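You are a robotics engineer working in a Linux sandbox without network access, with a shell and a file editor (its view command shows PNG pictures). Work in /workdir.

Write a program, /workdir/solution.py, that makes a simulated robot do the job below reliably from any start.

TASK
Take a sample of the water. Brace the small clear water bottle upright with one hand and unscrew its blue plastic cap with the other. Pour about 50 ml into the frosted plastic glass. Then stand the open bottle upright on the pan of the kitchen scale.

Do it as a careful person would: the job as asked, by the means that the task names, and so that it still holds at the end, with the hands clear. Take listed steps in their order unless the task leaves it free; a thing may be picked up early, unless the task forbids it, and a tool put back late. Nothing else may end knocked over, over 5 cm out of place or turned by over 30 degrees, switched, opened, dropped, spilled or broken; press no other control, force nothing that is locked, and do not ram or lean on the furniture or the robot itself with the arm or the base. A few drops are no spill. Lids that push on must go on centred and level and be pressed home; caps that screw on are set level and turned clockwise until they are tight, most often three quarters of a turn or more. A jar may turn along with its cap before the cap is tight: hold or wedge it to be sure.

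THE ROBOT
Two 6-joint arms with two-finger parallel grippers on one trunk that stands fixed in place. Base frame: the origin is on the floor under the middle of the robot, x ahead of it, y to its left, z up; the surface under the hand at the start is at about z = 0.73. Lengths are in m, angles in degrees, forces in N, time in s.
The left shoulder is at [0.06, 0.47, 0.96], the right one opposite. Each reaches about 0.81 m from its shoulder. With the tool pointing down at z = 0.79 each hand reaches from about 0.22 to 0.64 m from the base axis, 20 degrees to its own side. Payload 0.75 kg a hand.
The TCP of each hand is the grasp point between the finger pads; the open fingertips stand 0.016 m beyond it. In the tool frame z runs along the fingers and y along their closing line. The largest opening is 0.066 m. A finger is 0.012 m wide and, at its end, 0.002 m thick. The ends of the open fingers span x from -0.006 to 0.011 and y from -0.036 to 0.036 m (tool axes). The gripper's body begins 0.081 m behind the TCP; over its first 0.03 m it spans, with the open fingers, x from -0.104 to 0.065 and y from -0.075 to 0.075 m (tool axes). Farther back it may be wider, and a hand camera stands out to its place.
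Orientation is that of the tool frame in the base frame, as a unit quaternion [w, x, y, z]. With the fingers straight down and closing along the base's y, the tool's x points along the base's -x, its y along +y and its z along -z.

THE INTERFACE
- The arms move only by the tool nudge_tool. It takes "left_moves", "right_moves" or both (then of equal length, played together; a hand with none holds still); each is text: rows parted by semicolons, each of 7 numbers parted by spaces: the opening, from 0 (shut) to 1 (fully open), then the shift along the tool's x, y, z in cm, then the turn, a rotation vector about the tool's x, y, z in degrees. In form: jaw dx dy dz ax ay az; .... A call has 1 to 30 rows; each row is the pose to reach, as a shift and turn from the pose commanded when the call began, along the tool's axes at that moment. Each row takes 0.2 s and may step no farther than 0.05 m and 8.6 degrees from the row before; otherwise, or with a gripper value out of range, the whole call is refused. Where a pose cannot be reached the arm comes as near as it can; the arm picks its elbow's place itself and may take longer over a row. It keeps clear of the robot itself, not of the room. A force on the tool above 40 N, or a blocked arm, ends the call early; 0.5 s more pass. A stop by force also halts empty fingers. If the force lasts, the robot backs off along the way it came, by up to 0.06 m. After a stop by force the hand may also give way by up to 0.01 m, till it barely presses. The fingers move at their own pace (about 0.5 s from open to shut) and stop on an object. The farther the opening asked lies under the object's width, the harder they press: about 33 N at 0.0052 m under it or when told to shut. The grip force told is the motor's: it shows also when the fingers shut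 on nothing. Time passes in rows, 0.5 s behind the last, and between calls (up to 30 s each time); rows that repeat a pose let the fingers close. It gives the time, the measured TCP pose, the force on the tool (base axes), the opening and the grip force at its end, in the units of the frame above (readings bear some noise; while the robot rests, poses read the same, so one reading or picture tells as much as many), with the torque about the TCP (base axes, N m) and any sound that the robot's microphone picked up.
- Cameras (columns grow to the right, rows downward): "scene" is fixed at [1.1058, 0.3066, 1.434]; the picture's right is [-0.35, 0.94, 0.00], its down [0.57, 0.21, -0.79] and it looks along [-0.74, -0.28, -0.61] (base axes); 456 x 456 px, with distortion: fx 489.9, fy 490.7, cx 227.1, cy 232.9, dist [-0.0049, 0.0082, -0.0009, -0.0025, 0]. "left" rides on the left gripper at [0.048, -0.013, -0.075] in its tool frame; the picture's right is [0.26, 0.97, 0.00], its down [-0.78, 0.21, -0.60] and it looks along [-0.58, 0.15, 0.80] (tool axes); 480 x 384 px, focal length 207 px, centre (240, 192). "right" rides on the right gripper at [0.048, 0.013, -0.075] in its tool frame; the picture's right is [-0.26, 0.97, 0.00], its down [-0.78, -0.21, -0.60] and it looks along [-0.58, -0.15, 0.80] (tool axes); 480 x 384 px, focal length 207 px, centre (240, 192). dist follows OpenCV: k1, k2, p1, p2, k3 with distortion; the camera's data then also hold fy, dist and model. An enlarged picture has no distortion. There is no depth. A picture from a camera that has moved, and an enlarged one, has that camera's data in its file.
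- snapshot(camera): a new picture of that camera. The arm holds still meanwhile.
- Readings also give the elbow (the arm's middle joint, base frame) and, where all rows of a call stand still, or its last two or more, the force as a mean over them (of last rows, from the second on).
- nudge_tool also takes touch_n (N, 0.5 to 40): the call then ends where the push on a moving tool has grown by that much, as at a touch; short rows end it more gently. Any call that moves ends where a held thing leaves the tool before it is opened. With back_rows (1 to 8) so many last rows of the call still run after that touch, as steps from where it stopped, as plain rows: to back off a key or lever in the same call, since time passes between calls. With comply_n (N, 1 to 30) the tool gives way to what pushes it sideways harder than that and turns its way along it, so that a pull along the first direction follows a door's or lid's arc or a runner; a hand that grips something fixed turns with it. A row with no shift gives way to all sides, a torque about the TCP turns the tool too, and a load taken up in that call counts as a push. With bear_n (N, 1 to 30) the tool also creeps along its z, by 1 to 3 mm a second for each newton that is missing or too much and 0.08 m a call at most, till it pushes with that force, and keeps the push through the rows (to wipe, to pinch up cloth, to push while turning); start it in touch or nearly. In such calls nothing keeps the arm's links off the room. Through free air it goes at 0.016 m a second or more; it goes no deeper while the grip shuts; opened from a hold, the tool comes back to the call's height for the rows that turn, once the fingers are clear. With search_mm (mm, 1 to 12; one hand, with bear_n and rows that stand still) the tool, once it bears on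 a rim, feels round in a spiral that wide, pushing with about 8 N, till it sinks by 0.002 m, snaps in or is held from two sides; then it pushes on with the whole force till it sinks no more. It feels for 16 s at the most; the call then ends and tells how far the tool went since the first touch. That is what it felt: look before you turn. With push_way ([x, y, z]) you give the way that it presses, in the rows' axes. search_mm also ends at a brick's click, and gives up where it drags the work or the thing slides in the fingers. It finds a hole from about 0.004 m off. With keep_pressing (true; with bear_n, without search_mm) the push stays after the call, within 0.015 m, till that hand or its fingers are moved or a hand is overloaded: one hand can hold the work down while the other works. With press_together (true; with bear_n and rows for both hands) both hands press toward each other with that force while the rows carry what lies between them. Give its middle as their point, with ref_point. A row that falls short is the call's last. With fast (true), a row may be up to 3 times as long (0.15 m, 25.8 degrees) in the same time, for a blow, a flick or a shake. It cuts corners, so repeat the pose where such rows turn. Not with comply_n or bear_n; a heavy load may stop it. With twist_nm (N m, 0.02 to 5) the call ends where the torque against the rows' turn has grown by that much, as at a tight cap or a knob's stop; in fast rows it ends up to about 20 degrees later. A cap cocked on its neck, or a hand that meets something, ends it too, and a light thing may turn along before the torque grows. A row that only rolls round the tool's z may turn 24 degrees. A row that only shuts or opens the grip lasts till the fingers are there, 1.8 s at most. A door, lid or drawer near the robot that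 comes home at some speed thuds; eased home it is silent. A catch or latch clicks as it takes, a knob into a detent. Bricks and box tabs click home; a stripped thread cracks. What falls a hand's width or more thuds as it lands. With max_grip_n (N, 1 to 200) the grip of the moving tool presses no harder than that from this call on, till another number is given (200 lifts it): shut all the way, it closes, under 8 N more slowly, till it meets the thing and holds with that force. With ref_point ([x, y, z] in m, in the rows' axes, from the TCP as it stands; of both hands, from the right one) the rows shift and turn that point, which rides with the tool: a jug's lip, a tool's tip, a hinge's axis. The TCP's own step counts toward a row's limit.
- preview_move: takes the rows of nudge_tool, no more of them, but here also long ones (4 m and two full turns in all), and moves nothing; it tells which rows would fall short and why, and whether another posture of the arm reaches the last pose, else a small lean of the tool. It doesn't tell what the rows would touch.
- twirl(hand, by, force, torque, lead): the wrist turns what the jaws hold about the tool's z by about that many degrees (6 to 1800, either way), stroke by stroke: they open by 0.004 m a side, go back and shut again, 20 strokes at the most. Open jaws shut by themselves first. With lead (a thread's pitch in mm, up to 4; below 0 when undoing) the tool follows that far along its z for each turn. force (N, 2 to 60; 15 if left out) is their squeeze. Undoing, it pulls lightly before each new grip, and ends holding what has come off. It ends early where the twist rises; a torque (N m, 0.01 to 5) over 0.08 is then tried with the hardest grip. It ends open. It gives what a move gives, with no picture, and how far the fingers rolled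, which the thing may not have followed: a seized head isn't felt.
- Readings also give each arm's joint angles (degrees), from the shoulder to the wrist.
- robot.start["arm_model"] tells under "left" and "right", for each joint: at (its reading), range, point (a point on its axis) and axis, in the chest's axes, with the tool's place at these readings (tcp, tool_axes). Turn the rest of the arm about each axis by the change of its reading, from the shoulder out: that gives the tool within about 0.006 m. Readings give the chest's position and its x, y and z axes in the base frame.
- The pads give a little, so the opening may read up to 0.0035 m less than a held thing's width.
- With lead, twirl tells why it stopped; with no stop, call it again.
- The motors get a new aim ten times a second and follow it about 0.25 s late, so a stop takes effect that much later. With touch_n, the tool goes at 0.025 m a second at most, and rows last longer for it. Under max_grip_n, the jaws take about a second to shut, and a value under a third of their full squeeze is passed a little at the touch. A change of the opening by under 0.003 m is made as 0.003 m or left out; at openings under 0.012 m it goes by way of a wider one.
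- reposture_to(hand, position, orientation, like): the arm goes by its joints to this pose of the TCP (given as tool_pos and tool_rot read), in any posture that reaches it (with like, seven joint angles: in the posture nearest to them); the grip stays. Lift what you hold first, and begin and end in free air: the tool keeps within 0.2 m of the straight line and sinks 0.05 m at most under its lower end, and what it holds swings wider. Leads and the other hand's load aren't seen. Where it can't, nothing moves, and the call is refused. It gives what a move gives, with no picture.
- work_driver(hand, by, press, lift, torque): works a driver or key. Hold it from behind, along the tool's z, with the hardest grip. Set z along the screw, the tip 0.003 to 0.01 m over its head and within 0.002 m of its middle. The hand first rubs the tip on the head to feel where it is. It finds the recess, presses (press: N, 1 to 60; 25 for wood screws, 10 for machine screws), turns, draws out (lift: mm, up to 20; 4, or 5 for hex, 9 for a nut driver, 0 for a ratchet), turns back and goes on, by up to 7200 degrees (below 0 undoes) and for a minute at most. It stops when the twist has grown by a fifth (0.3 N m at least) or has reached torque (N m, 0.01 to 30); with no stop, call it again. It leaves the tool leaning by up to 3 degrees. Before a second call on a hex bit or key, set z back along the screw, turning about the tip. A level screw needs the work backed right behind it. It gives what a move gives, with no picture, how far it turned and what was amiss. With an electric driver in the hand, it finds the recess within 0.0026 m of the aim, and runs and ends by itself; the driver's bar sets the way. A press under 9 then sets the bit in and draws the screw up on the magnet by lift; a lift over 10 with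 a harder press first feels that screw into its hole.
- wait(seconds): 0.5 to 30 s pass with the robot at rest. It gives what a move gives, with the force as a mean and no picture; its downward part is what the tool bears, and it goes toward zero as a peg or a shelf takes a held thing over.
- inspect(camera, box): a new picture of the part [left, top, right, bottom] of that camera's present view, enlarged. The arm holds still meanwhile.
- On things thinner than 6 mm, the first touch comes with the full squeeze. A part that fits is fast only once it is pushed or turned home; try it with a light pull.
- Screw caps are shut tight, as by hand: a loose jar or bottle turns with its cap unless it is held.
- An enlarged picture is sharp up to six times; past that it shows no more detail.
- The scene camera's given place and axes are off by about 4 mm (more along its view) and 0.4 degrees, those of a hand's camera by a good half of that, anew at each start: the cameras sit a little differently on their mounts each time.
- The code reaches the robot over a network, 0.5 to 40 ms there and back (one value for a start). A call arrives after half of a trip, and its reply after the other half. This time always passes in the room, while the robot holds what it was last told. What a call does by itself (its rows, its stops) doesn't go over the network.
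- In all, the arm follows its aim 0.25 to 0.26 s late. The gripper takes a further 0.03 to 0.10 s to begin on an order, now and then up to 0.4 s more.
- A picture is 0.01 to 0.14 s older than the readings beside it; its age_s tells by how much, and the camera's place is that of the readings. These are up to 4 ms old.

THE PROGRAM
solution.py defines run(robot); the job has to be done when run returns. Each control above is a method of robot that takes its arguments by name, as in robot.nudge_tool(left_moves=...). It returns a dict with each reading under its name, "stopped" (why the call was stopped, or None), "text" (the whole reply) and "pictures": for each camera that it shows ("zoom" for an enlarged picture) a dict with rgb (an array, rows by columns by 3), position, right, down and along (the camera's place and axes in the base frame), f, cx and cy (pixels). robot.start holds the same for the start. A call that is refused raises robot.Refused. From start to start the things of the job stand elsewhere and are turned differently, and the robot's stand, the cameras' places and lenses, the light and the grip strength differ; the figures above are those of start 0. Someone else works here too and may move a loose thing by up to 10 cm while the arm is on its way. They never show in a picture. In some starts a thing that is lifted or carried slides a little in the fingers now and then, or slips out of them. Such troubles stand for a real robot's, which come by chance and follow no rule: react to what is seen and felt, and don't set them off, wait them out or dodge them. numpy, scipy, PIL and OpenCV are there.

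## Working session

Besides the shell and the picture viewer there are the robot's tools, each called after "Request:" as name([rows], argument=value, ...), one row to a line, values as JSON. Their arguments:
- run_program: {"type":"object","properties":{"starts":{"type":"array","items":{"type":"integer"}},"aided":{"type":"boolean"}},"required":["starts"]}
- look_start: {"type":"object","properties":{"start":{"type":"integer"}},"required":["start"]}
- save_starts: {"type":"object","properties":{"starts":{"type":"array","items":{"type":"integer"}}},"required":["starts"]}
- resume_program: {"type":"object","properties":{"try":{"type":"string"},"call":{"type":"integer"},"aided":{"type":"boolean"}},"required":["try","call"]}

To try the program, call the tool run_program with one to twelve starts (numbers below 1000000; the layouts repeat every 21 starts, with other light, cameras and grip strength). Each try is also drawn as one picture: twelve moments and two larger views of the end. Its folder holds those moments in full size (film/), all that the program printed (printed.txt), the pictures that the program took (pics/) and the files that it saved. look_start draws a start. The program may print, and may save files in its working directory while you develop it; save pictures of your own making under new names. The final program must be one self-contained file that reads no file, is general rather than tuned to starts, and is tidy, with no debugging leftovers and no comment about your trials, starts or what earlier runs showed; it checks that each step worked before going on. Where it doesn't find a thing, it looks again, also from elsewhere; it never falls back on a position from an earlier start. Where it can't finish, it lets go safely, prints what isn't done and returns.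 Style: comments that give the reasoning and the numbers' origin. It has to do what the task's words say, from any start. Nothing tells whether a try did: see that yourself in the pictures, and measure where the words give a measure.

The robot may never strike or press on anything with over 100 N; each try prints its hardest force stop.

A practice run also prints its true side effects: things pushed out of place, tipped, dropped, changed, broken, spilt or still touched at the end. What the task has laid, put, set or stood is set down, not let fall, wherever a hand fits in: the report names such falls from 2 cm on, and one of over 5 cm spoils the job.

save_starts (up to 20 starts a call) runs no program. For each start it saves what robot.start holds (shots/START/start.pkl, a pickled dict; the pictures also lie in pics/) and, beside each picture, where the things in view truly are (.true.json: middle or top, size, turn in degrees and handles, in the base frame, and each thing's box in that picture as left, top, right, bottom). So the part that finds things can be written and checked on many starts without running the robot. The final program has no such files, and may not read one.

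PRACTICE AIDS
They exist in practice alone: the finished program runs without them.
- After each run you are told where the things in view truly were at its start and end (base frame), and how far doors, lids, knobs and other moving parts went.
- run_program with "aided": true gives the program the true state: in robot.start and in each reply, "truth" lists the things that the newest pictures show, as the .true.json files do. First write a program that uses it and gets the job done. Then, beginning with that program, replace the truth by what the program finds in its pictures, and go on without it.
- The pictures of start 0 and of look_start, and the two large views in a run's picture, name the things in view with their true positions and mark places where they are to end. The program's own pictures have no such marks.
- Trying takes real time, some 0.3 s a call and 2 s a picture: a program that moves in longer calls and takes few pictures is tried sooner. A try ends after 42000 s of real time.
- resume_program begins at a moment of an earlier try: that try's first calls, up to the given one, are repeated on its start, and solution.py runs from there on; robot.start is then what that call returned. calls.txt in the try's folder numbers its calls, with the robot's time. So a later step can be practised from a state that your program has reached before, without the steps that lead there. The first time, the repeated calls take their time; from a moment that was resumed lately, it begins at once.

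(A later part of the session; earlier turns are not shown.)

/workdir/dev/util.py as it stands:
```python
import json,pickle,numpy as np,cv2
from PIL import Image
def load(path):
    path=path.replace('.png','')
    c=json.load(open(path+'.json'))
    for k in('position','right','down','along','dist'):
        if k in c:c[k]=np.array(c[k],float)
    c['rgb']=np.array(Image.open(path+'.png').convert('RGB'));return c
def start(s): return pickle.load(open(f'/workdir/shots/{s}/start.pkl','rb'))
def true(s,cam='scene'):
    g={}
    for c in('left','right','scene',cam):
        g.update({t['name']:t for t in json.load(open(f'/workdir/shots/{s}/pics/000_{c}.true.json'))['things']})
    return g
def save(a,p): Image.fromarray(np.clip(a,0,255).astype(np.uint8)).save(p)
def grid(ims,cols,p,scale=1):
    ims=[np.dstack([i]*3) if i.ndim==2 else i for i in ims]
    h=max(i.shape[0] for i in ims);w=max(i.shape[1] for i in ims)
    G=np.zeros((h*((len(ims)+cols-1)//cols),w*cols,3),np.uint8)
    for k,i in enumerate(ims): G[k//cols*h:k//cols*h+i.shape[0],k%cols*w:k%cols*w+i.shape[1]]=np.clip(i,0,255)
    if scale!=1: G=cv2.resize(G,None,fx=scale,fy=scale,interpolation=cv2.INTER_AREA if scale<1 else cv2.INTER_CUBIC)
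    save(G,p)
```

Request:
run_program(starts=[500,501,502,503,504,505,506,507,508,509,510])

```text
start 500: the program ran to its end; ended at 329 s after 339 calls; force stops 8, the hardest at 40 N; side effects: none; picture: runs/058_start500/film.png
truly, at the start (base frame, m): still water bottle middle [0.339, -0.116, 0.826], turned 38.0 degrees; frosted plastic glass middle [0.455, 0.156, 0.763], turned 36.0 degrees; kitchen scale pan top [0.61, 0.068, 0.748], turned 0.0 degrees; bottle cap middle [0.339, -0.116, 0.918], turned 38.0 degrees; wooden cube middle [0.555, 0.295, 0.75], turned -78.0 degrees; kitchen scale middle [0.61, 0.05, 0.739], turned 0.0 degrees; wooden cube middle [0.485, 0.41, 0.75], turned -49.0 degrees
truly, at the end (base frame, m): still water bottle middle [0.61, 0.067, 0.844], turned 74.0 degrees; frosted plastic glass middle [0.455, 0.156, 0.763], turned 36.0 degrees; kitchen scale pan top [0.61, 0.068, 0.748], turned 0.0 degrees; plastic spoon middle [0.267, -0.496, 0.785], turned -149.0 degrees; wooden cube middle [0.555, 0.295, 0.75], turned -78.0 degrees; large plastic mug middle [0.251, -0.489, 0.773], turned 120.0 degrees; wooden cube middle [0.68, 0.212, 0.75], turned -82.0 degrees; kitchen scale middle [0.61, 0.05, 0.739], turned 0.0 degrees; wooden cube middle [0.585, 0.355, 0.75], turned -63.0 degrees; bottle cap middle [0.448, -0.286, 0.738], turned 176.0 degrees; kitchen scale tare button middle [0.665, -0.036, 0.749], slid to -0.0 (shut 0.0, open 0.002); wooden cube middle [0.485, 0.41, 0.75], turned -49.0 degrees; wooden cube middle [0.69, 0.402, 0.75], turned -112.0 degrees; funnel middle [0.85, 0.1, 0.792], turned -70.0 degrees; sorting tray middle [0.83, 0.31, 0.745], turned -87.0 degrees
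truly, parts that move: kitchen scale tare button slides from 0 (shut) to 2 (open) mm: -0 at the start, -0 to -0 on the way, -0 at the end; measuring tape hook slides from 0 (shut) to 45 (open) mm: -0 at the start, -0 to -0 on the way, -0 at the end
taking the bottle anew: the bottle has slipped
poured 52 ml
trying again: the bottle has slipped
taking the bottle anew: the bottle has slipped
trying again: the left arm stopped: stopped in row 4 (left hand): the force on the tool passed its limit at 40 N (the readings are from after the stop); the commanded pose is now the measured one
taking the bottle anew: the bottle has slipped
trying again: the left arm stopped: stopped in row 4 (left hand): the force on the tool passed its limit at 40 N (the readings are from after the stop); the commanded pose is now the measured one
taking the bottle anew: the bottle has slipped
done

start 501: the program ran to its end; ended at 212 s after 250 calls; force stops 0; side effects: none; picture: runs/058_start501/film.png
truly, at the start (base frame, m): still water bottle middle [0.317, -0.115, 0.826], turned 33.0 degrees; frosted plastic glass middle [0.395, 0.131, 0.763], turned 151.0 degrees; kitchen scale pan top [0.61, 0.068, 0.748], turned 0.0 degrees; bottle cap middle [0.317, -0.115, 0.918], turned 33.0 degrees; plastic spoon middle [0.267, -0.496, 0.785], turned -149.0 degrees; large plastic mug middle [0.251, -0.489, 0.773], turned 120.0 degrees
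truly, at the end (base frame, m): still water bottle middle [0.609, 0.069, 0.844], turned 73.0 degrees; frosted plastic glass middle [0.395, 0.131, 0.763], turned 151.0 degrees; kitchen scale pan top [0.61, 0.068, 0.748], turned 0.0 degrees; plastic spoon middle [0.267, -0.496, 0.785], turned -149.0 degrees; large plastic mug middle [0.251, -0.489, 0.773], turned 120.0 degrees; wooden cube middle [0.555, 0.295, 0.75], turned -78.0 degrees; kitchen scale middle [0.61, 0.05, 0.739], turned 0.0 degrees; wooden cube middle [0.68, 0.212, 0.75], turned -82.0 degrees; bottle cap middle [0.446, -0.273, 0.738], turned 165.0 degrees; kitchen scale tare button middle [0.665, -0.036, 0.749], slid to -0.0 (shut 0.0, open 0.002); wooden cube middle [0.485, 0.41, 0.75], turned -49.0 degrees; funnel middle [0.85, 0.1, 0.792], turned -70.0 degrees
truly, parts that move: measuring tape hook slides from 0 (shut) to 45 (open) mm: -0 at the start, -0 to -0 on the way, -0 at the end; kitchen scale tare button slides from 0 (shut) to 2 (open) mm: -0 at the start, -0 to -0 on the way, -0 at the end
poured 51 ml
done

start 502: the program ran to its end; ended at 242 s after 281 calls; force stops 0; side effects: none; picture: runs/058_start502/film.png
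truly, at the start (base frame, m): still water bottle middle [0.546, -0.194, 0.826], turned 61.0 degrees; frosted plastic glass middle [0.452, -0.067, 0.763], turned 159.0 degrees; kitchen scale pan top [0.61, 0.068, 0.748], turned 0.0 degrees; bottle cap middle [0.546, -0.194, 0.918], turned 61.0 degrees; plastic spoon middle [0.267, -0.496, 0.785], turned -149.0 degrees; large plastic mug middle [0.251, -0.489, 0.773], turned 120.0 degrees
truly, at the end (base frame, m): still water bottle middle [0.614, 0.068, 0.844], turned 123.0 degrees; frosted plastic glass middle [0.452, -0.067, 0.763], turned 160.0 degrees; kitchen scale pan top [0.61, 0.068, 0.748], turned 0.0 degrees; plastic spoon middle [0.267, -0.496, 0.785], turned -149.0 degrees; large plastic mug middle [0.251, -0.489, 0.773], turned 120.0 degrees; kitchen scale middle [0.61, 0.05, 0.739], turned 0.0 degrees; wooden cube middle [0.555, 0.295, 0.75], turned -78.0 degrees; bottle cap middle [0.423, -0.318, 0.738], turned -146.0 degrees; steel nail middle [0.308, -0.713, 0.835], turned -97.0 degrees; kitchen scale tare button middle [0.665, -0.036, 0.749], slid to -0.0 (shut 0.0, open 0.002); wooden cube middle [0.485, 0.41, 0.75], turned -49.0 degrees; steel nail middle [0.303, -0.757, 0.835], turned -97.0 degrees; funnel middle [0.85, 0.1, 0.792], turned -70.0 degrees; steel nail middle [0.295, -0.803, 0.835], turned -97.0 degrees
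truly, parts that move: kitchen scale tare button slides from 0 (shut) to 2 (open) mm: -0 at the start, -0 to -0 on the way, -0 at the end; measuring tape hook slides from 0 (shut) to 45 (open) mm: -0 at the start, -0 to -0 on the way, -0 at the end
poured 51 ml
done

start 503: the program ran to its end; ended at 245 s after 275 calls; force stops 0; side effects: none; picture: runs/058_start503/film.png
truly, at the start (base frame, m): still water bottle middle [0.458, -0.02, 0.826], turned -60.0 degrees; frosted plastic glass middle [0.462, 0.113, 0.763], turned -155.0 degrees; kitchen scale pan top [0.66, 0.118, 0.748], turned 0.0 degrees; bottle cap middle [0.458, -0.02, 0.918], turned -60.0 degrees; wooden cube middle [0.605, 0.345, 0.75], turned -78.0 degrees; plastic spoon middle [0.317, -0.446, 0.785], turned -149.0 degrees; wooden cube middle [0.535, 0.46, 0.75], turned -49.0 degrees; large plastic mug middle [0.301, -0.439, 0.773], turned 120.0 degrees; kitchen scale middle [0.66, 0.1, 0.739], turned 0.0 degrees; wooden cube middle [0.635, 0.405, 0.75], turned -63.0 degrees
truly, at the end (base frame, m): still water bottle middle [0.661, 0.11, 0.844], turned -21.0 degrees; frosted plastic glass middle [0.462, 0.113, 0.763], turned -155.0 degrees; kitchen scale pan top [0.66, 0.118, 0.748], turned 0.0 degrees; plastic spoon middle [0.317, -0.446, 0.785], turned -149.0 degrees; large plastic mug middle [0.301, -0.439, 0.773], turned 120.0 degrees; kitchen scale middle [0.66, 0.1, 0.739], turned 0.0 degrees; steel nail middle [0.358, -0.663, 0.835], turned -97.0 degrees; wooden cube middle [0.605, 0.345, 0.75], turned -78.0 degrees; wooden cube middle [0.73, 0.262, 0.75], turned -82.0 degrees; bottle cap middle [0.349, -0.269, 0.738], turned 87.0 degrees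; steel nail middle [0.353, -0.707, 0.835], turned -97.0 degrees; kitchen scale tare button middle [0.715, 0.014, 0.749], slid to -0.0 (shut 0.0, open 0.002); wooden cube middle [0.635, 0.405, 0.75], turned -63.0 degrees; wooden cube middle [0.535, 0.46, 0.75], turned -49.0 degrees; polystyrene foam block middle [0.35, -0.752, 0.776], turned -97.0 degrees; funnel middle [0.9, 0.15, 0.792], turned -70.0 degrees
truly, parts that move: tape lock slider slides from 0 (shut) to 7 (open) mm: 0 at the start, 0 to 0 on the way, 0 at the end; kitchen scale tare button slides from 0 (shut) to 2 (open) mm: -0 at the start, -0 to -0 on the way, -0 at the end; measuring tape hook slides from 0 (shut) to 45 (open) mm: -0 at the start, -0 to -0 on the way, -0 at the end
poured 53 ml
done

start 504: the program ran to its end; ended at 299 s after 303 calls; force stops 0; side effects: none; picture: runs/058_start504/film.png
truly, at the start (base frame, m): still water bottle middle [0.479, -0.165, 0.826], turned -103.0 degrees; frosted plastic glass middle [0.501, 0.269, 0.763], turned -34.0 degrees; kitchen scale pan top [0.66, 0.118, 0.748], turned 0.0 degrees; bottle cap middle [0.479, -0.165, 0.918], turned -103.0 degrees; plastic spoon middle [0.317, -0.446, 0.785], turned -149.0 degrees; large plastic mug middle [0.301, -0.439, 0.773], turned 120.0 degrees
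truly, at the end (base frame, m): still water bottle middle [0.66, 0.123, 0.844], turned -22.0 degrees; frosted plastic glass middle [0.501, 0.269, 0.763], turned -34.0 degrees; kitchen scale pan top [0.66, 0.118, 0.748], turned 0.0 degrees; plastic spoon middle [0.317, -0.446, 0.785], turned -149.0 degrees; large plastic mug middle [0.301, -0.439, 0.773], turned 120.0 degrees; kitchen scale middle [0.66, 0.1, 0.739], turned 0.0 degrees; steel nail middle [0.358, -0.663, 0.835], turned -97.0 degrees; bottle cap middle [0.396, -0.311, 0.738], turned 48.0 degrees; wooden cube middle [0.605, 0.345, 0.75], turned -78.0 degrees; wooden cube middle [0.73, 0.262, 0.75], turned -82.0 degrees; steel nail middle [0.353, -0.707, 0.835], turned -97.0 degrees; kitchen scale tare button middle [0.715, 0.014, 0.749], slid to -0.0 (shut 0.0, open 0.002); polystyrene foam block middle [0.35, -0.752, 0.776], turned -97.0 degrees; tape lock slider middle [0.519, -0.697, 0.747], slid to 0.0 (shut 0.0, open 0.007); funnel middle [0.9, 0.15, 0.792], turned -70.0 degrees; tape measure middle [0.551, -0.678, 0.747], turned -143.0 degrees
truly, parts that move: tape lock slider slides from 0 (shut) to 7 (open) mm: 0 at the start, 0 to 0 on the way, 0 at the end; kitchen scale tare button slides from 0 (shut) to 2 (open) mm: -0 at the start, -0 to -0 on the way, -0 at the end; measuring tape hook slides from 0 (shut) to 45 (open) mm: -0 at the start, -0 to -0 on the way, -0 at the end
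taking the bottle anew: the bottle has slipped
poured 50 ml
done

start 505: the program ran to its end; ended at 258 s after 285 calls; force stops 0; side effects: none; picture: runs/058_start505/film.png
truly, at the start (base frame, m): still water bottle middle [0.576, -0.134, 0.826], turned -165.0 degrees; frosted plastic glass middle [0.492, 0.242, 0.763], turned -125.0 degrees; kitchen scale pan top [0.66, 0.118, 0.748], turned 0.0 degrees; steel nail middle [0.353, -0.707, 0.835], turned -97.0 degrees; steel nail middle [0.345, -0.753, 0.835], turned -97.0 degrees; steel nail middle [0.358, -0.663, 0.835], turned -97.0 degrees; steel nail middle [0.341, -0.8, 0.835], turned -97.0 degrees; steel nail middle [0.335, -0.847, 0.835], turned -97.0 degrees; polystyrene foam block middle [0.35, -0.752, 0.776], turned -97.0 degrees; measuring tape hook middle [0.511, -0.669, 0.747], slid to -0.0 (shut 0.0, open 0.045); tape lock slider middle [0.519, -0.697, 0.747], slid to 0.0 (shut 0.0, open 0.007); tape measure middle [0.551, -0.678, 0.747], turned -143.0 degrees; plastic spoon middle [0.317, -0.446, 0.785], turned -149.0 degrees; large plastic mug middle [0.301, -0.439, 0.773], turned 120.0 degrees; wrist strap middle [0.593, -0.75, 0.736]; yellow tape marker middle [0.559, -0.872, 0.73], turned -101.0 degrees
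truly, at the end (base frame, m): still water bottle middle [0.662, 0.117, 0.844], turned -90.0 degrees; frosted plastic glass middle [0.492, 0.242, 0.763], turned -125.0 degrees; kitchen scale pan top [0.66, 0.118, 0.748], turned 0.0 degrees; plastic spoon middle [0.317, -0.446, 0.785], turned -149.0 degrees; large plastic mug middle [0.301, -0.439, 0.773], turned 120.0 degrees; kitchen scale middle [0.66, 0.1, 0.739], turned 0.0 degrees; steel nail middle [0.358, -0.663, 0.835], turned -97.0 degrees; bottle cap middle [0.359, -0.281, 0.738], turned -1.0 degrees; wooden cube middle [0.605, 0.345, 0.75], turned -78.0 degrees; kitchen scale tare button middle [0.715, 0.014, 0.749], slid to -0.0 (shut 0.0, open 0.002); steel nail middle [0.353, -0.707, 0.835], turned -97.0 degrees; wooden cube middle [0.73, 0.262, 0.75], turned -82.0 degrees; wooden cube middle [0.635, 0.405, 0.75], turned -63.0 degrees; wooden cube middle [0.535, 0.46, 0.75], turned -49.0 degrees; polystyrene foam block middle [0.35, -0.752, 0.776], turned -97.0 degrees; funnel middle [0.9, 0.15, 0.792], turned -70.0 degrees
truly, parts that move: measuring tape hook slides from 0 (shut) to 45 (open) mm: -0 at the start, -0 to -0 on the way, -0 at the end; tape lock slider slides from 0 (shut) to 7 (open) mm: 0 at the start, 0 to 0 on the way, 0 at the end; kitchen scale tare button slides from 0 (shut) to 2 (open) mm: -0 at the start, -0 to -0 on the way, -0 at the end
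poured 54 ml
done

start 506: the program ran to its end; ended at 310 s after 348 calls; force stops 0; side effects: none; picture: runs/058_start506/film.png
truly, at the start (base frame, m): still water bottle middle [0.403, 0.024, 0.826], turned 120.0 degrees; frosted plastic glass middle [0.393, 0.204, 0.763], turned 175.0 degrees; kitchen scale pan top [0.61, 0.118, 0.748], turned 0.0 degrees; bottle cap middle [0.403, 0.024, 0.918], turned 120.0 degrees; kitchen scale middle [0.61, 0.1, 0.739], turned 0.0 degrees; kitchen scale tare button middle [0.665, 0.014, 0.749], slid to -0.0 (shut 0.0, open 0.002)
truly, at the end (base frame, m): still water bottle middle [0.613, 0.112, 0.844], turned 153.0 degrees; frosted plastic glass middle [0.393, 0.204, 0.763], turned 175.0 degrees; kitchen scale pan top [0.61, 0.118, 0.748], turned 0.0 degrees; plastic spoon middle [0.267, -0.446, 0.785], turned -149.0 degrees; large plastic mug middle [0.251, -0.44, 0.773], turned 120.0 degrees; wooden cube middle [0.555, 0.345, 0.75], turned -78.0 degrees; kitchen scale middle [0.61, 0.1, 0.739], turned 0.0 degrees; wooden cube middle [0.68, 0.262, 0.75], turned -82.0 degrees; steel nail middle [0.307, -0.664, 0.835], turned -97.0 degrees; bottle cap middle [0.347, -0.27, 0.738], turned -95.0 degrees; wooden cube middle [0.585, 0.405, 0.75], turned -63.0 degrees; steel nail middle [0.303, -0.708, 0.835], turned -97.0 degrees; kitchen scale tare button middle [0.665, 0.014, 0.749], slid to -0.0 (shut 0.0, open 0.002); wooden cube middle [0.485, 0.46, 0.75], turned -49.0 degrees; funnel middle [0.85, 0.15, 0.792], turned -70.0 degrees; tape measure middle [0.501, -0.679, 0.747], turned -143.0 degrees
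truly, parts that move: kitchen scale tare button slides from 0 (shut) to 2 (open) mm: -0 at the start, -0 to -0 on the way, -0 at the end; measuring tape hook slides from 0 (shut) to 45 (open) mm: -0 at the start, -0 to -0 on the way, -0 at the end
taking the bottle anew: the bottle has slipped
taking the bottle anew: the bottle has slipped
poured 53 ml
done

start 507: the program ran to its end; ended at 250 s after 278 calls; force stops 0; side effects: none; picture: runs/058_start507/film.png
truly, at the start (base frame, m): still water bottle middle [0.563, -0.117, 0.826], turned 83.0 degrees; frosted plastic glass middle [0.376, 0.169, 0.763], turned -99.0 degrees; kitchen scale pan top [0.61, 0.118, 0.748], turned 0.0 degrees; bottle cap middle [0.563, -0.117, 0.918], turned 83.0 degrees; plastic spoon middle [0.267, -0.446, 0.785], turned -149.0 degrees; large plastic mug middle [0.251, -0.439, 0.773], turned 120.0 degrees
truly, at the end (base frame, m): still water bottle middle [0.605, 0.12, 0.844], turned 138.0 degrees; frosted plastic glass middle [0.376, 0.169, 0.763], turned -99.0 degrees; kitchen scale pan top [0.61, 0.118, 0.748], turned 0.0 degrees; plastic spoon middle [0.267, -0.446, 0.785], turned -149.0 degrees; large plastic mug middle [0.251, -0.439, 0.773], turned 120.0 degrees; kitchen scale middle [0.61, 0.1, 0.739], turned 0.0 degrees; wooden cube middle [0.555, 0.345, 0.75], turned -78.0 degrees; steel nail middle [0.308, -0.663, 0.835], turned -97.0 degrees; wooden cube middle [0.68, 0.262, 0.75], turned -82.0 degrees; bottle cap middle [0.451, -0.277, 0.738], turned -127.0 degrees; steel nail middle [0.303, -0.707, 0.835], turned -97.0 degrees; kitchen scale tare button middle [0.665, 0.014, 0.749], slid to -0.0 (shut 0.0, open 0.002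); wooden cube middle [0.485, 0.46, 0.75], turned -49.0 degrees; tape measure middle [0.501, -0.678, 0.747], turned -143.0 degrees; tape lock slider middle [0.469, -0.697, 0.747], slid to 0.0 (shut 0.0, open 0.007); polystyrene foam block middle [0.3, -0.752, 0.776], turned -97.0 degrees
truly, parts that move: tape lock slider slides from 0 (shut) to 7 (open) mm: 0 at the start, 0 to 0 on the way, 0 at the end; kitchen scale tare button slides from 0 (shut) to 2 (open) mm: -0 at the start, -0 to -0 on the way, -0 at the end; measuring tape hook slides from 0 (shut) to 45 (open) mm: -0 at the start, -0 to -0 on the way, -0 at the end
poured 52 ml
done

start 508: the program ran to its end; ended at 253 s after 280 calls; force stops 0; side effects: none; picture: runs/058_start508/film.png
truly, at the start (base frame, m): still water bottle middle [0.422, -0.141, 0.826], turned -63.0 degrees; frosted plastic glass middle [0.452, 0.172, 0.763], turned 83.0 degrees; kitchen scale pan top [0.61, 0.068, 0.748], turned 0.0 degrees; bottle cap middle [0.422, -0.141, 0.918], turned -63.0 degrees; wooden cube middle [0.555, 0.295, 0.75], turned -78.0 degrees; wooden cube middle [0.485, 0.41, 0.75], turned -49.0 degrees; kitchen scale middle [0.61, 0.05, 0.739], turned 0.0 degrees; wooden cube middle [0.585, 0.355, 0.75], turned -63.0 degrees; plastic spoon middle [0.267, -0.496, 0.785], turned -149.0 degrees
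truly, at the end (base frame, m): still water bottle middle [0.608, 0.072, 0.844], turned 4.0 degrees; frosted plastic glass middle [0.452, 0.172, 0.763], turned 83.0 degrees; plastic spoon middle [0.267, -0.496, 0.785], turned -149.0 degrees; large plastic mug middle [0.251, -0.489, 0.773], turned 120.0 degrees; kitchen scale middle [0.61, 0.05, 0.739], turned 0.0 degrees; kitchen scale tare button middle [0.665, -0.036, 0.749], slid to -0.0 (shut 0.0, open 0.002); wooden cube middle [0.555, 0.295, 0.75], turned -78.0 degrees; wooden cube middle [0.68, 0.212, 0.75], turned -82.0 degrees; bottle cap middle [0.491, -0.274, 0.738], turned 74.0 degrees; wooden cube middle [0.585, 0.355, 0.75], turned -63.0 degrees; wooden cube middle [0.485, 0.41, 0.75], turned -49.0 degrees
truly, parts that move: kitchen scale tare button slides from 0 (shut) to 2 (open) mm: -0 at the start, -0 to -0 on the way, -0 at the end; measuring tape hook slides from 0 (shut) to 45 (open) mm: -0 at the start, -0 to -0 on the way, -0 at the end
poured 52 ml
done

start 509: the program ran to its end; ended at 249 s after 276 calls; force stops 0; side effects: none; picture: runs/058_start509/film.png
truly, at the start (base frame, m): still water bottle middle [0.523, -0.162, 0.826], turned -37.0 degrees; frosted plastic glass middle [0.394, 0.16, 0.763], turned 140.0 degrees; kitchen scale pan top [0.66, 0.118, 0.748], turned 0.0 degrees; steel nail middle [0.353, -0.708, 0.835], turned -97.0 degrees; steel nail middle [0.34, -0.8, 0.835], turned -97.0 degrees; steel nail middle [0.357, -0.664, 0.835], turned -97.0 degrees; steel nail middle [0.335, -0.847, 0.835], turned -97.0 degrees; polystyrene foam block middle [0.349, -0.752, 0.776], turned -97.0 degrees; bottle cap middle [0.523, -0.162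, 0.918], turned -37.0 degrees; tape lock slider middle [0.519, -0.698, 0.747], slid to 0.0 (shut 0.0, open 0.007); plastic spoon middle [0.317, -0.446, 0.785], turned -149.0 degrees; tape measure middle [0.551, -0.679, 0.747], turned -143.0 degrees; kitchen scale middle [0.66, 0.1, 0.739], turned 0.0 degrees; large plastic mug middle [0.301, -0.44, 0.773], turned 120.0 degrees; wrist strap middle [0.592, -0.75, 0.736]
truly, at the end (base frame, m): still water bottle middle [0.661, 0.117, 0.844], turned 20.0 degrees; frosted plastic glass middle [0.394, 0.16, 0.763], turned 140.0 degrees; kitchen scale pan top [0.66, 0.118, 0.748], turned 0.0 degrees; plastic spoon middle [0.317, -0.446, 0.785], turned -149.0 degrees; large plastic mug middle [0.301, -0.44, 0.773], turned 120.0 degrees; kitchen scale middle [0.66, 0.1, 0.739], turned 0.0 degrees; steel nail middle [0.357, -0.664, 0.835], turned -97.0 degrees; wooden cube middle [0.605, 0.345, 0.75], turned -78.0 degrees; bottle cap middle [0.41, -0.309, 0.738], turned 116.0 degrees; wooden cube middle [0.73, 0.262, 0.75], turned -82.0 degrees; steel nail middle [0.353, -0.708, 0.835], turned -97.0 degrees; kitchen scale tare button middle [0.715, 0.014, 0.749], slid to -0.0 (shut 0.0, open 0.002); wooden cube middle [0.635, 0.405, 0.75], turned -63.0 degrees; wooden cube middle [0.535, 0.46, 0.75], turned -49.0 degrees; wooden cube middle [0.74, 0.452, 0.75], turned -112.0 degrees; polystyrene foam block middle [0.349, -0.752, 0.776], turned -97.0 degrees
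truly, parts that move: tape lock slider slides from 0 (shut) to 7 (open) mm: 0 at the start, 0 to 0 on the way, 0 at the end; kitchen scale tare button slides from 0 (shut) to 2 (open) mm: -0 at the start, -0 to -0 on the way, -0 at the end; measuring tape hook slides from 0 (shut) to 45 (open) mm: -0 at the start, -0 to -0 on the way, -0 at the end
poured 50 ml
done

start 510: the program ran to its end; ended at 251 s after 274 calls; force stops 0; side effects: none; picture: runs/058_start510/film.png
truly, at the start (base frame, m): still water bottle middle [0.515, -0.133, 0.826], turned 177.0 degrees; frosted plastic glass middle [0.387, 0.165, 0.763], turned -132.0 degrees; kitchen scale pan top [0.61, 0.118, 0.748], turned 0.0 degrees; steel nail middle [0.303, -0.707, 0.835], turned -97.0 degrees; steel nail middle [0.295, -0.753, 0.835], turned -97.0 degrees; steel nail middle [0.308, -0.663, 0.835], turned -97.0 degrees; steel nail middle [0.291, -0.8, 0.835], turned -97.0 degrees; steel nail middle [0.285, -0.847, 0.835], turned -97.0 degrees; polystyrene foam block middle [0.3, -0.752, 0.776], turned -97.0 degrees; tape lock slider middle [0.469, -0.697, 0.747], slid to 0.0 (shut 0.0, open 0.007); measuring tape hook middle [0.461, -0.669, 0.747], slid to -0.0 (shut 0.0, open 0.045); tape measure middle [0.501, -0.678, 0.747], turned -143.0 degrees; wrist strap middle [0.543, -0.75, 0.736]; plastic spoon middle [0.267, -0.446, 0.785], turned -149.0 degrees; yellow tape marker middle [0.509, -0.872, 0.73], turned -101.0 degrees; large plastic mug middle [0.251, -0.439, 0.773], turned 120.0 degrees
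truly, at the end (base frame, m): still water bottle middle [0.611, 0.116, 0.844], turned -133.0 degrees; frosted plastic glass middle [0.387, 0.165, 0.763], turned -132.0 degrees; plastic spoon middle [0.267, -0.446, 0.785], turned -149.0 degrees; large plastic mug middle [0.251, -0.439, 0.773], turned 120.0 degrees; kitchen scale middle [0.61, 0.1, 0.739], turned 0.0 degrees; steel nail middle [0.308, -0.663, 0.835], turned -97.0 degrees; bottle cap middle [0.328, -0.293, 0.738], turned -27.0 degrees; wooden cube middle [0.68, 0.262, 0.75], turned -82.0 degrees; steel nail middle [0.303, -0.707, 0.835], turned -97.0 degrees; kitchen scale tare button middle [0.665, 0.014, 0.749], slid to -0.0 (shut 0.0, open 0.002); steel nail middle [0.295, -0.753, 0.835], turned -97.0 degrees; tape measure middle [0.501, -0.678, 0.747], turned -143.0 degrees; tape lock slider middle [0.469, -0.697, 0.747], slid to 0.0 (shut 0.0, open 0.007); polystyrene foam block middle [0.3, -0.752, 0.776], turned -97.0 degrees; funnel middle [0.85, 0.15, 0.792], turned -70.0 degrees; steel nail middle [0.291, -0.8, 0.835], turned -97.0 degrees
truly, parts that move: tape lock slider slides from 0 (shut) to 7 (open) mm: 0 at the start, 0 to 0 on the way, 0 at the end; measuring tape hook slides from 0 (shut) to 45 (open) mm: -0 at the start, -0 to -0 on the way, -0 at the end; kitchen scale tare button slides from 0 (shut) to 2 (open) mm: -0 at the start, -0 to -0 on the way, -0 at the end
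poured 49 ml
done
```

View /workdir/runs/058_start500/film.png

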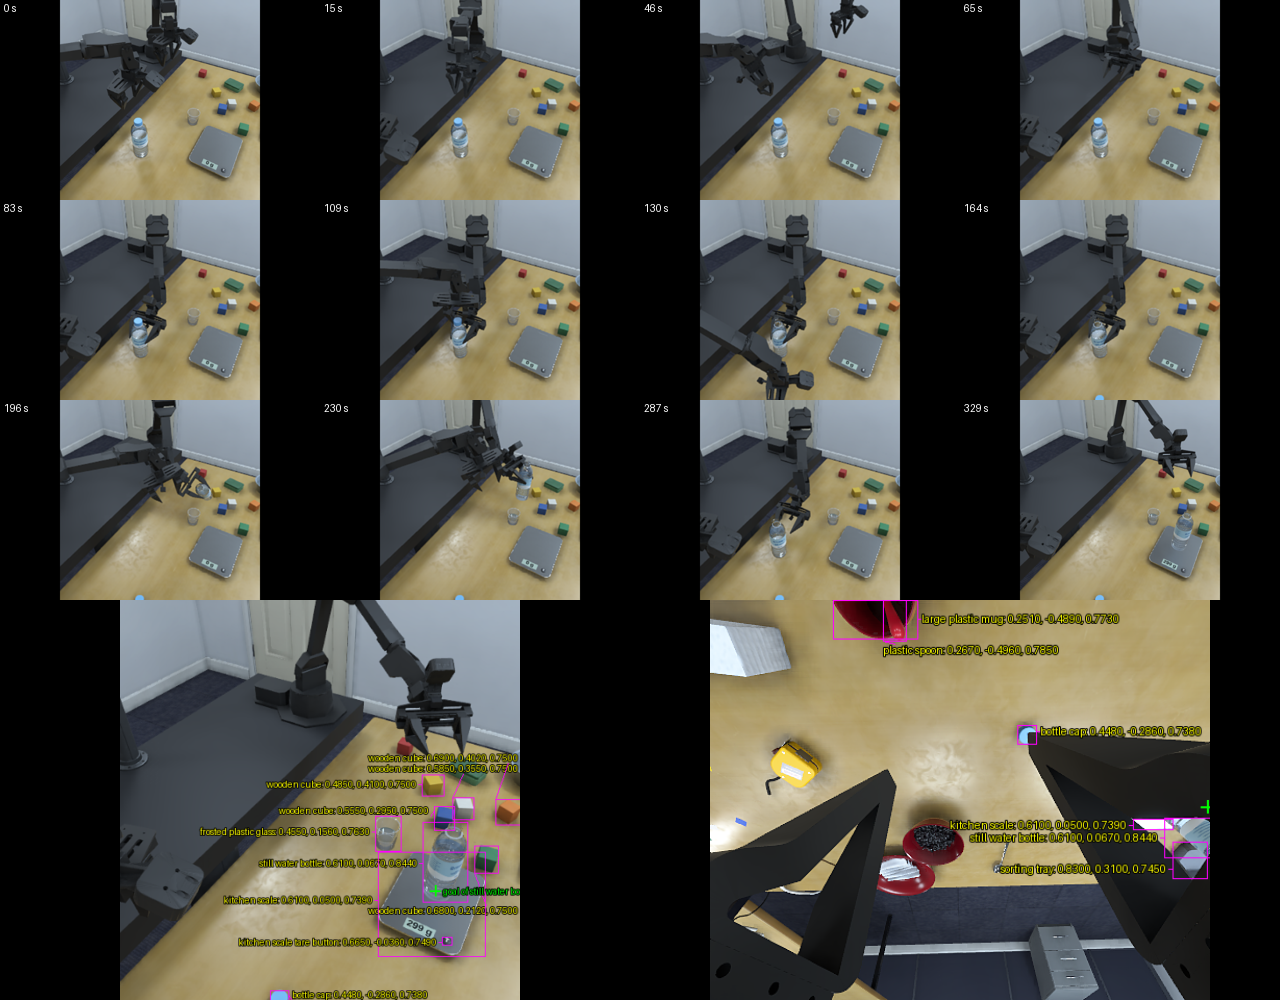

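```bash
cd /workdir; d=runs/058_start500; awk '$1>=245' $d/calls.txt | awk '{printf "%s:%s:%s ", $1,$2,substr($4,1,5)}'; echo; ls $d/pics | grep png | awk -F_ '$1>=250' | tr '\n' ' '; echo; head -3 $d/calls.txt; sed -n 150,204p src/g_job.py
```

```text
245:220.6:inspe 246:220.8:inspe 247:220.9:inspe 248:221.1:inspe 249:221.3:inspe 250:221.4:inspe 251:221.6:inspe 252:221.8:inspe 253:221.9:inspe 254:222.1:inspe 255:222.3:inspe 256:223.5:nudge 257:224.3:inspe 258:224.6:inspe 259:224.8:inspe 260:226.2:nudge 261:229.0:nudge 262:230.1:nudge 263:236.7:nudge 264:236.7:snaps 265:236.9:inspe 266:241.5:nudge 267:241.6:snaps 268:241.7:snaps 269:241.9:snaps 270:244.4:nudge 271:245.5:nudge 272:246.2:repos 273:247.3:nudge 274:248.1:repos 275:249.4:nudge 276:249.5:snaps 277:249.7:snaps 278:250.6:repos 279:251.7:nudge 280:252.5:repos 281:253.7:nudge 282:254.4:repos 283:255.6:nudge 284:255.7:snaps 285:255.8:snaps 286:256.8:repos 287:257.9:nudge 288:258.7:repos 289:259.8:nudge 290:260.6:repos 291:262.1:nudge 292:266.9:nudge 293:268.6:nudge 294:269.6:nudge 295:271.9:nudge 296:273.7:nudge 297:276.9:nudge 298:278.3:nudge 299:279.2:nudge 300:279.3:snaps 301:282.2:nudge 302:283.1:nudge 303:283.2:snaps 304:284.8:nudge 305:285.7:nudge 306:286.7:nudge 307:287.6:nudge 308:288.6:nudge 309:289.5:nudge 310:290.5:nudge 311:290.5:snaps 312:292.1:nudge 313:293.0:nudge 314:294.0:nudge 315:294.9:nudge 316:295.9:nudge 317:296.8:nudge 318:297.8:nudge 319:300.5:nudge 320:303.3:nudge 321:303.3:snaps 322:304.7:nudge 323:305.6:nudge 324:306.6:nudge 325:306.6:snaps 326:308.6:nudge 327:308.6:snaps 328:308.8:inspe 329:314.8:nudge 330:314.8:snaps 331:315.0:inspe 332:317.3:nudge 333:318.2:nudge 334:320.6:nudge 335:322.3:nudge 336:325.5:nudge 337:326.4:nudge 338:326.5:snaps 339:329.4:nudge 
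251_left.png 252_zoom.png 253_zoom.png 255_left.png 256_zoom.png 257_zoom.png 260_left.png 261_zoom.png 262_zoom.png 263_zoom.png 264_zoom.png 265_zoom.png 266_zoom.png 267_zoom.png 269_zoom.png 270_zoom.png 271_zoom.png 272_zoom.png 273_zoom.png 274_zoom.png 275_zoom.png 276_zoom.png 277_zoom.png 278_zoom.png 279_zoom.png 280_zoom.png 281_zoom.png 282_zoom.png 283_zoom.png 285_zoom.png 286_zoom.png 287_zoom.png 293_left.png 294_zoom.png 296_left.png 297_left.png 298_left.png 306_left.png 307_left.png 314_left.png 315_left.png 332_left.png 335_left.png 344_left.png 355_left.png 359_left.png 361_left.png 362_zoom.png 364_left.png 365_zoom.png 373_left.png 
1 0.1 s inspect
2 0.3 s inspect
3 1.1 s inspect

    # ------------------------------------------------------------------ bracing and opening

    def level_left_hand(self, azimuth):
        """Turn the left hand from pointing down to level, high above the table."""
        arm, place = self.left, on_table(self.left.shoulder + 0.46 * heading(azimuth / 2), SAFE_HEIGHT - TABLE + 0.03)
        arm.swing(arm.solve([(place, tool_axes(azimuth / 2, GRIP_PITCH))], arm.posture(place, -50))[0])
        self.left_is_level = True

    def sight_label(self, foot, half=0.025):
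        """The foot of the upright bottle whose label the left camera shows near this foot; or None."""
        label = find_label(self.bench.snapshot("left"), foot + UP * LABEL_MIDDLE, half)
        return None if label is None else np.append(label[:2], foot[2])

    def close_on_bottle(self, foot, azimuth):
        """Come up to the bottle, steering by its label, and shut the left hand. False if it is not there."""
        arm = self.left
        for back in (0.09, 0.06):
            arm.move(*self.grip_pose(foot, azimuth, back), step=0.02)
            arm.settle(0.002)
            foot = self.sight_label(foot)
            if foot is None:
                return False
        arm.move(*self.grip_pose(foot, azimuth, 0.055))
        arm.settle(0.0008)
        arm.move(*self.grip_pose(foot, azimuth), step=0.006)
        arm.grip(BODY_FORCE)
        # The thin wall gives by about 1 cm under the pads.
        if not 0.042 < arm.gap < 2 * BOTTLE_RADIUS + 0.002:
            arm.release()
            arm.move(*self.grip_pose(foot, azimuth, 0.09), step=0.008)
            return False
        self.hold, self.spot, self.azimuth = Hold(self.bench, foot), foot, azimuth
        return True

    def grip_bottle(self, azimuth):
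        """Bring the left hand down behind the bottle and take it, unless something has moved meanwhile."""
        arm, bench = self.left, self.bench
        foot, glass = on_table(self.where("cap")), self.where("glass")
        if not self.left_is_level:
            self.level_left_hand(azimuth)
        waiting = arm.solve([self.grip_pose(foot, azimuth, 0.14, 0.2)], arm.posture(foot, -50))[0]
        arm.glide(waiting)
        try:
            arm.move(*self.grip_pose(foot, azimuth, 0.14, 0.12), step=0.02)  # the camera level with the cap
            bench.sight("scene", "glass", half=0.11)
            seen = bench.sight("left", "cap") or bench.sight("scene", "cap")
            if (seen and gap_on_table(self.where("cap"), foot) < 0.02
                    and gap_on_table(self.where("glass"), glass) < 0.015):
                self.close_on_bottle(on_table(self.where("cap")), azimuth)
        finally:
            if self.hold is None:
                arm.release()
                arm.move(*arm.pose(waiting))
```

```bash
cd /workdir && ls runs | tail -15 && cmp solution.py dev/final_candidate3.py && wc -l src/*.py && python dev/last.py runs/058_* && ls runs/058_start500/pics | tail -40
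```

```text
057_start408
057_start409
057_start410
057_start415
058_start500
058_start501
058_start502
058_start503
058_start504
058_start505
058_start506
058_start507
058_start508
058_start509
058_start510
   89 src/a_head.py
  313 src/b_see.py
  231 src/c_arm.py
  144 src/d_cal.py
  234 src/e_bench.py
  207 src/f_water.py
  609 src/g_job.py
 1827 total
287_zoom.json
287_zoom.png
293_left.json
293_left.png
294_zoom.json
294_zoom.png
296_left.json
296_left.png
297_left.json
297_left.png
298_left.json
298_left.png
306_left.json
306_left.png
307_left.json
307_left.png
314_left.json
314_left.png
315_left.json
315_left.png
332_left.json
332_left.png
335_left.json
335_left.png
344_left.json
344_left.png
355_left.json
355_left.png
359_left.json
359_left.png
361_left.json
361_left.png
362_zoom.json
362_zoom.png
364_left.json
364_left.png
365_zoom.json
365_zoom.png
373_left.json
373_left.png
```

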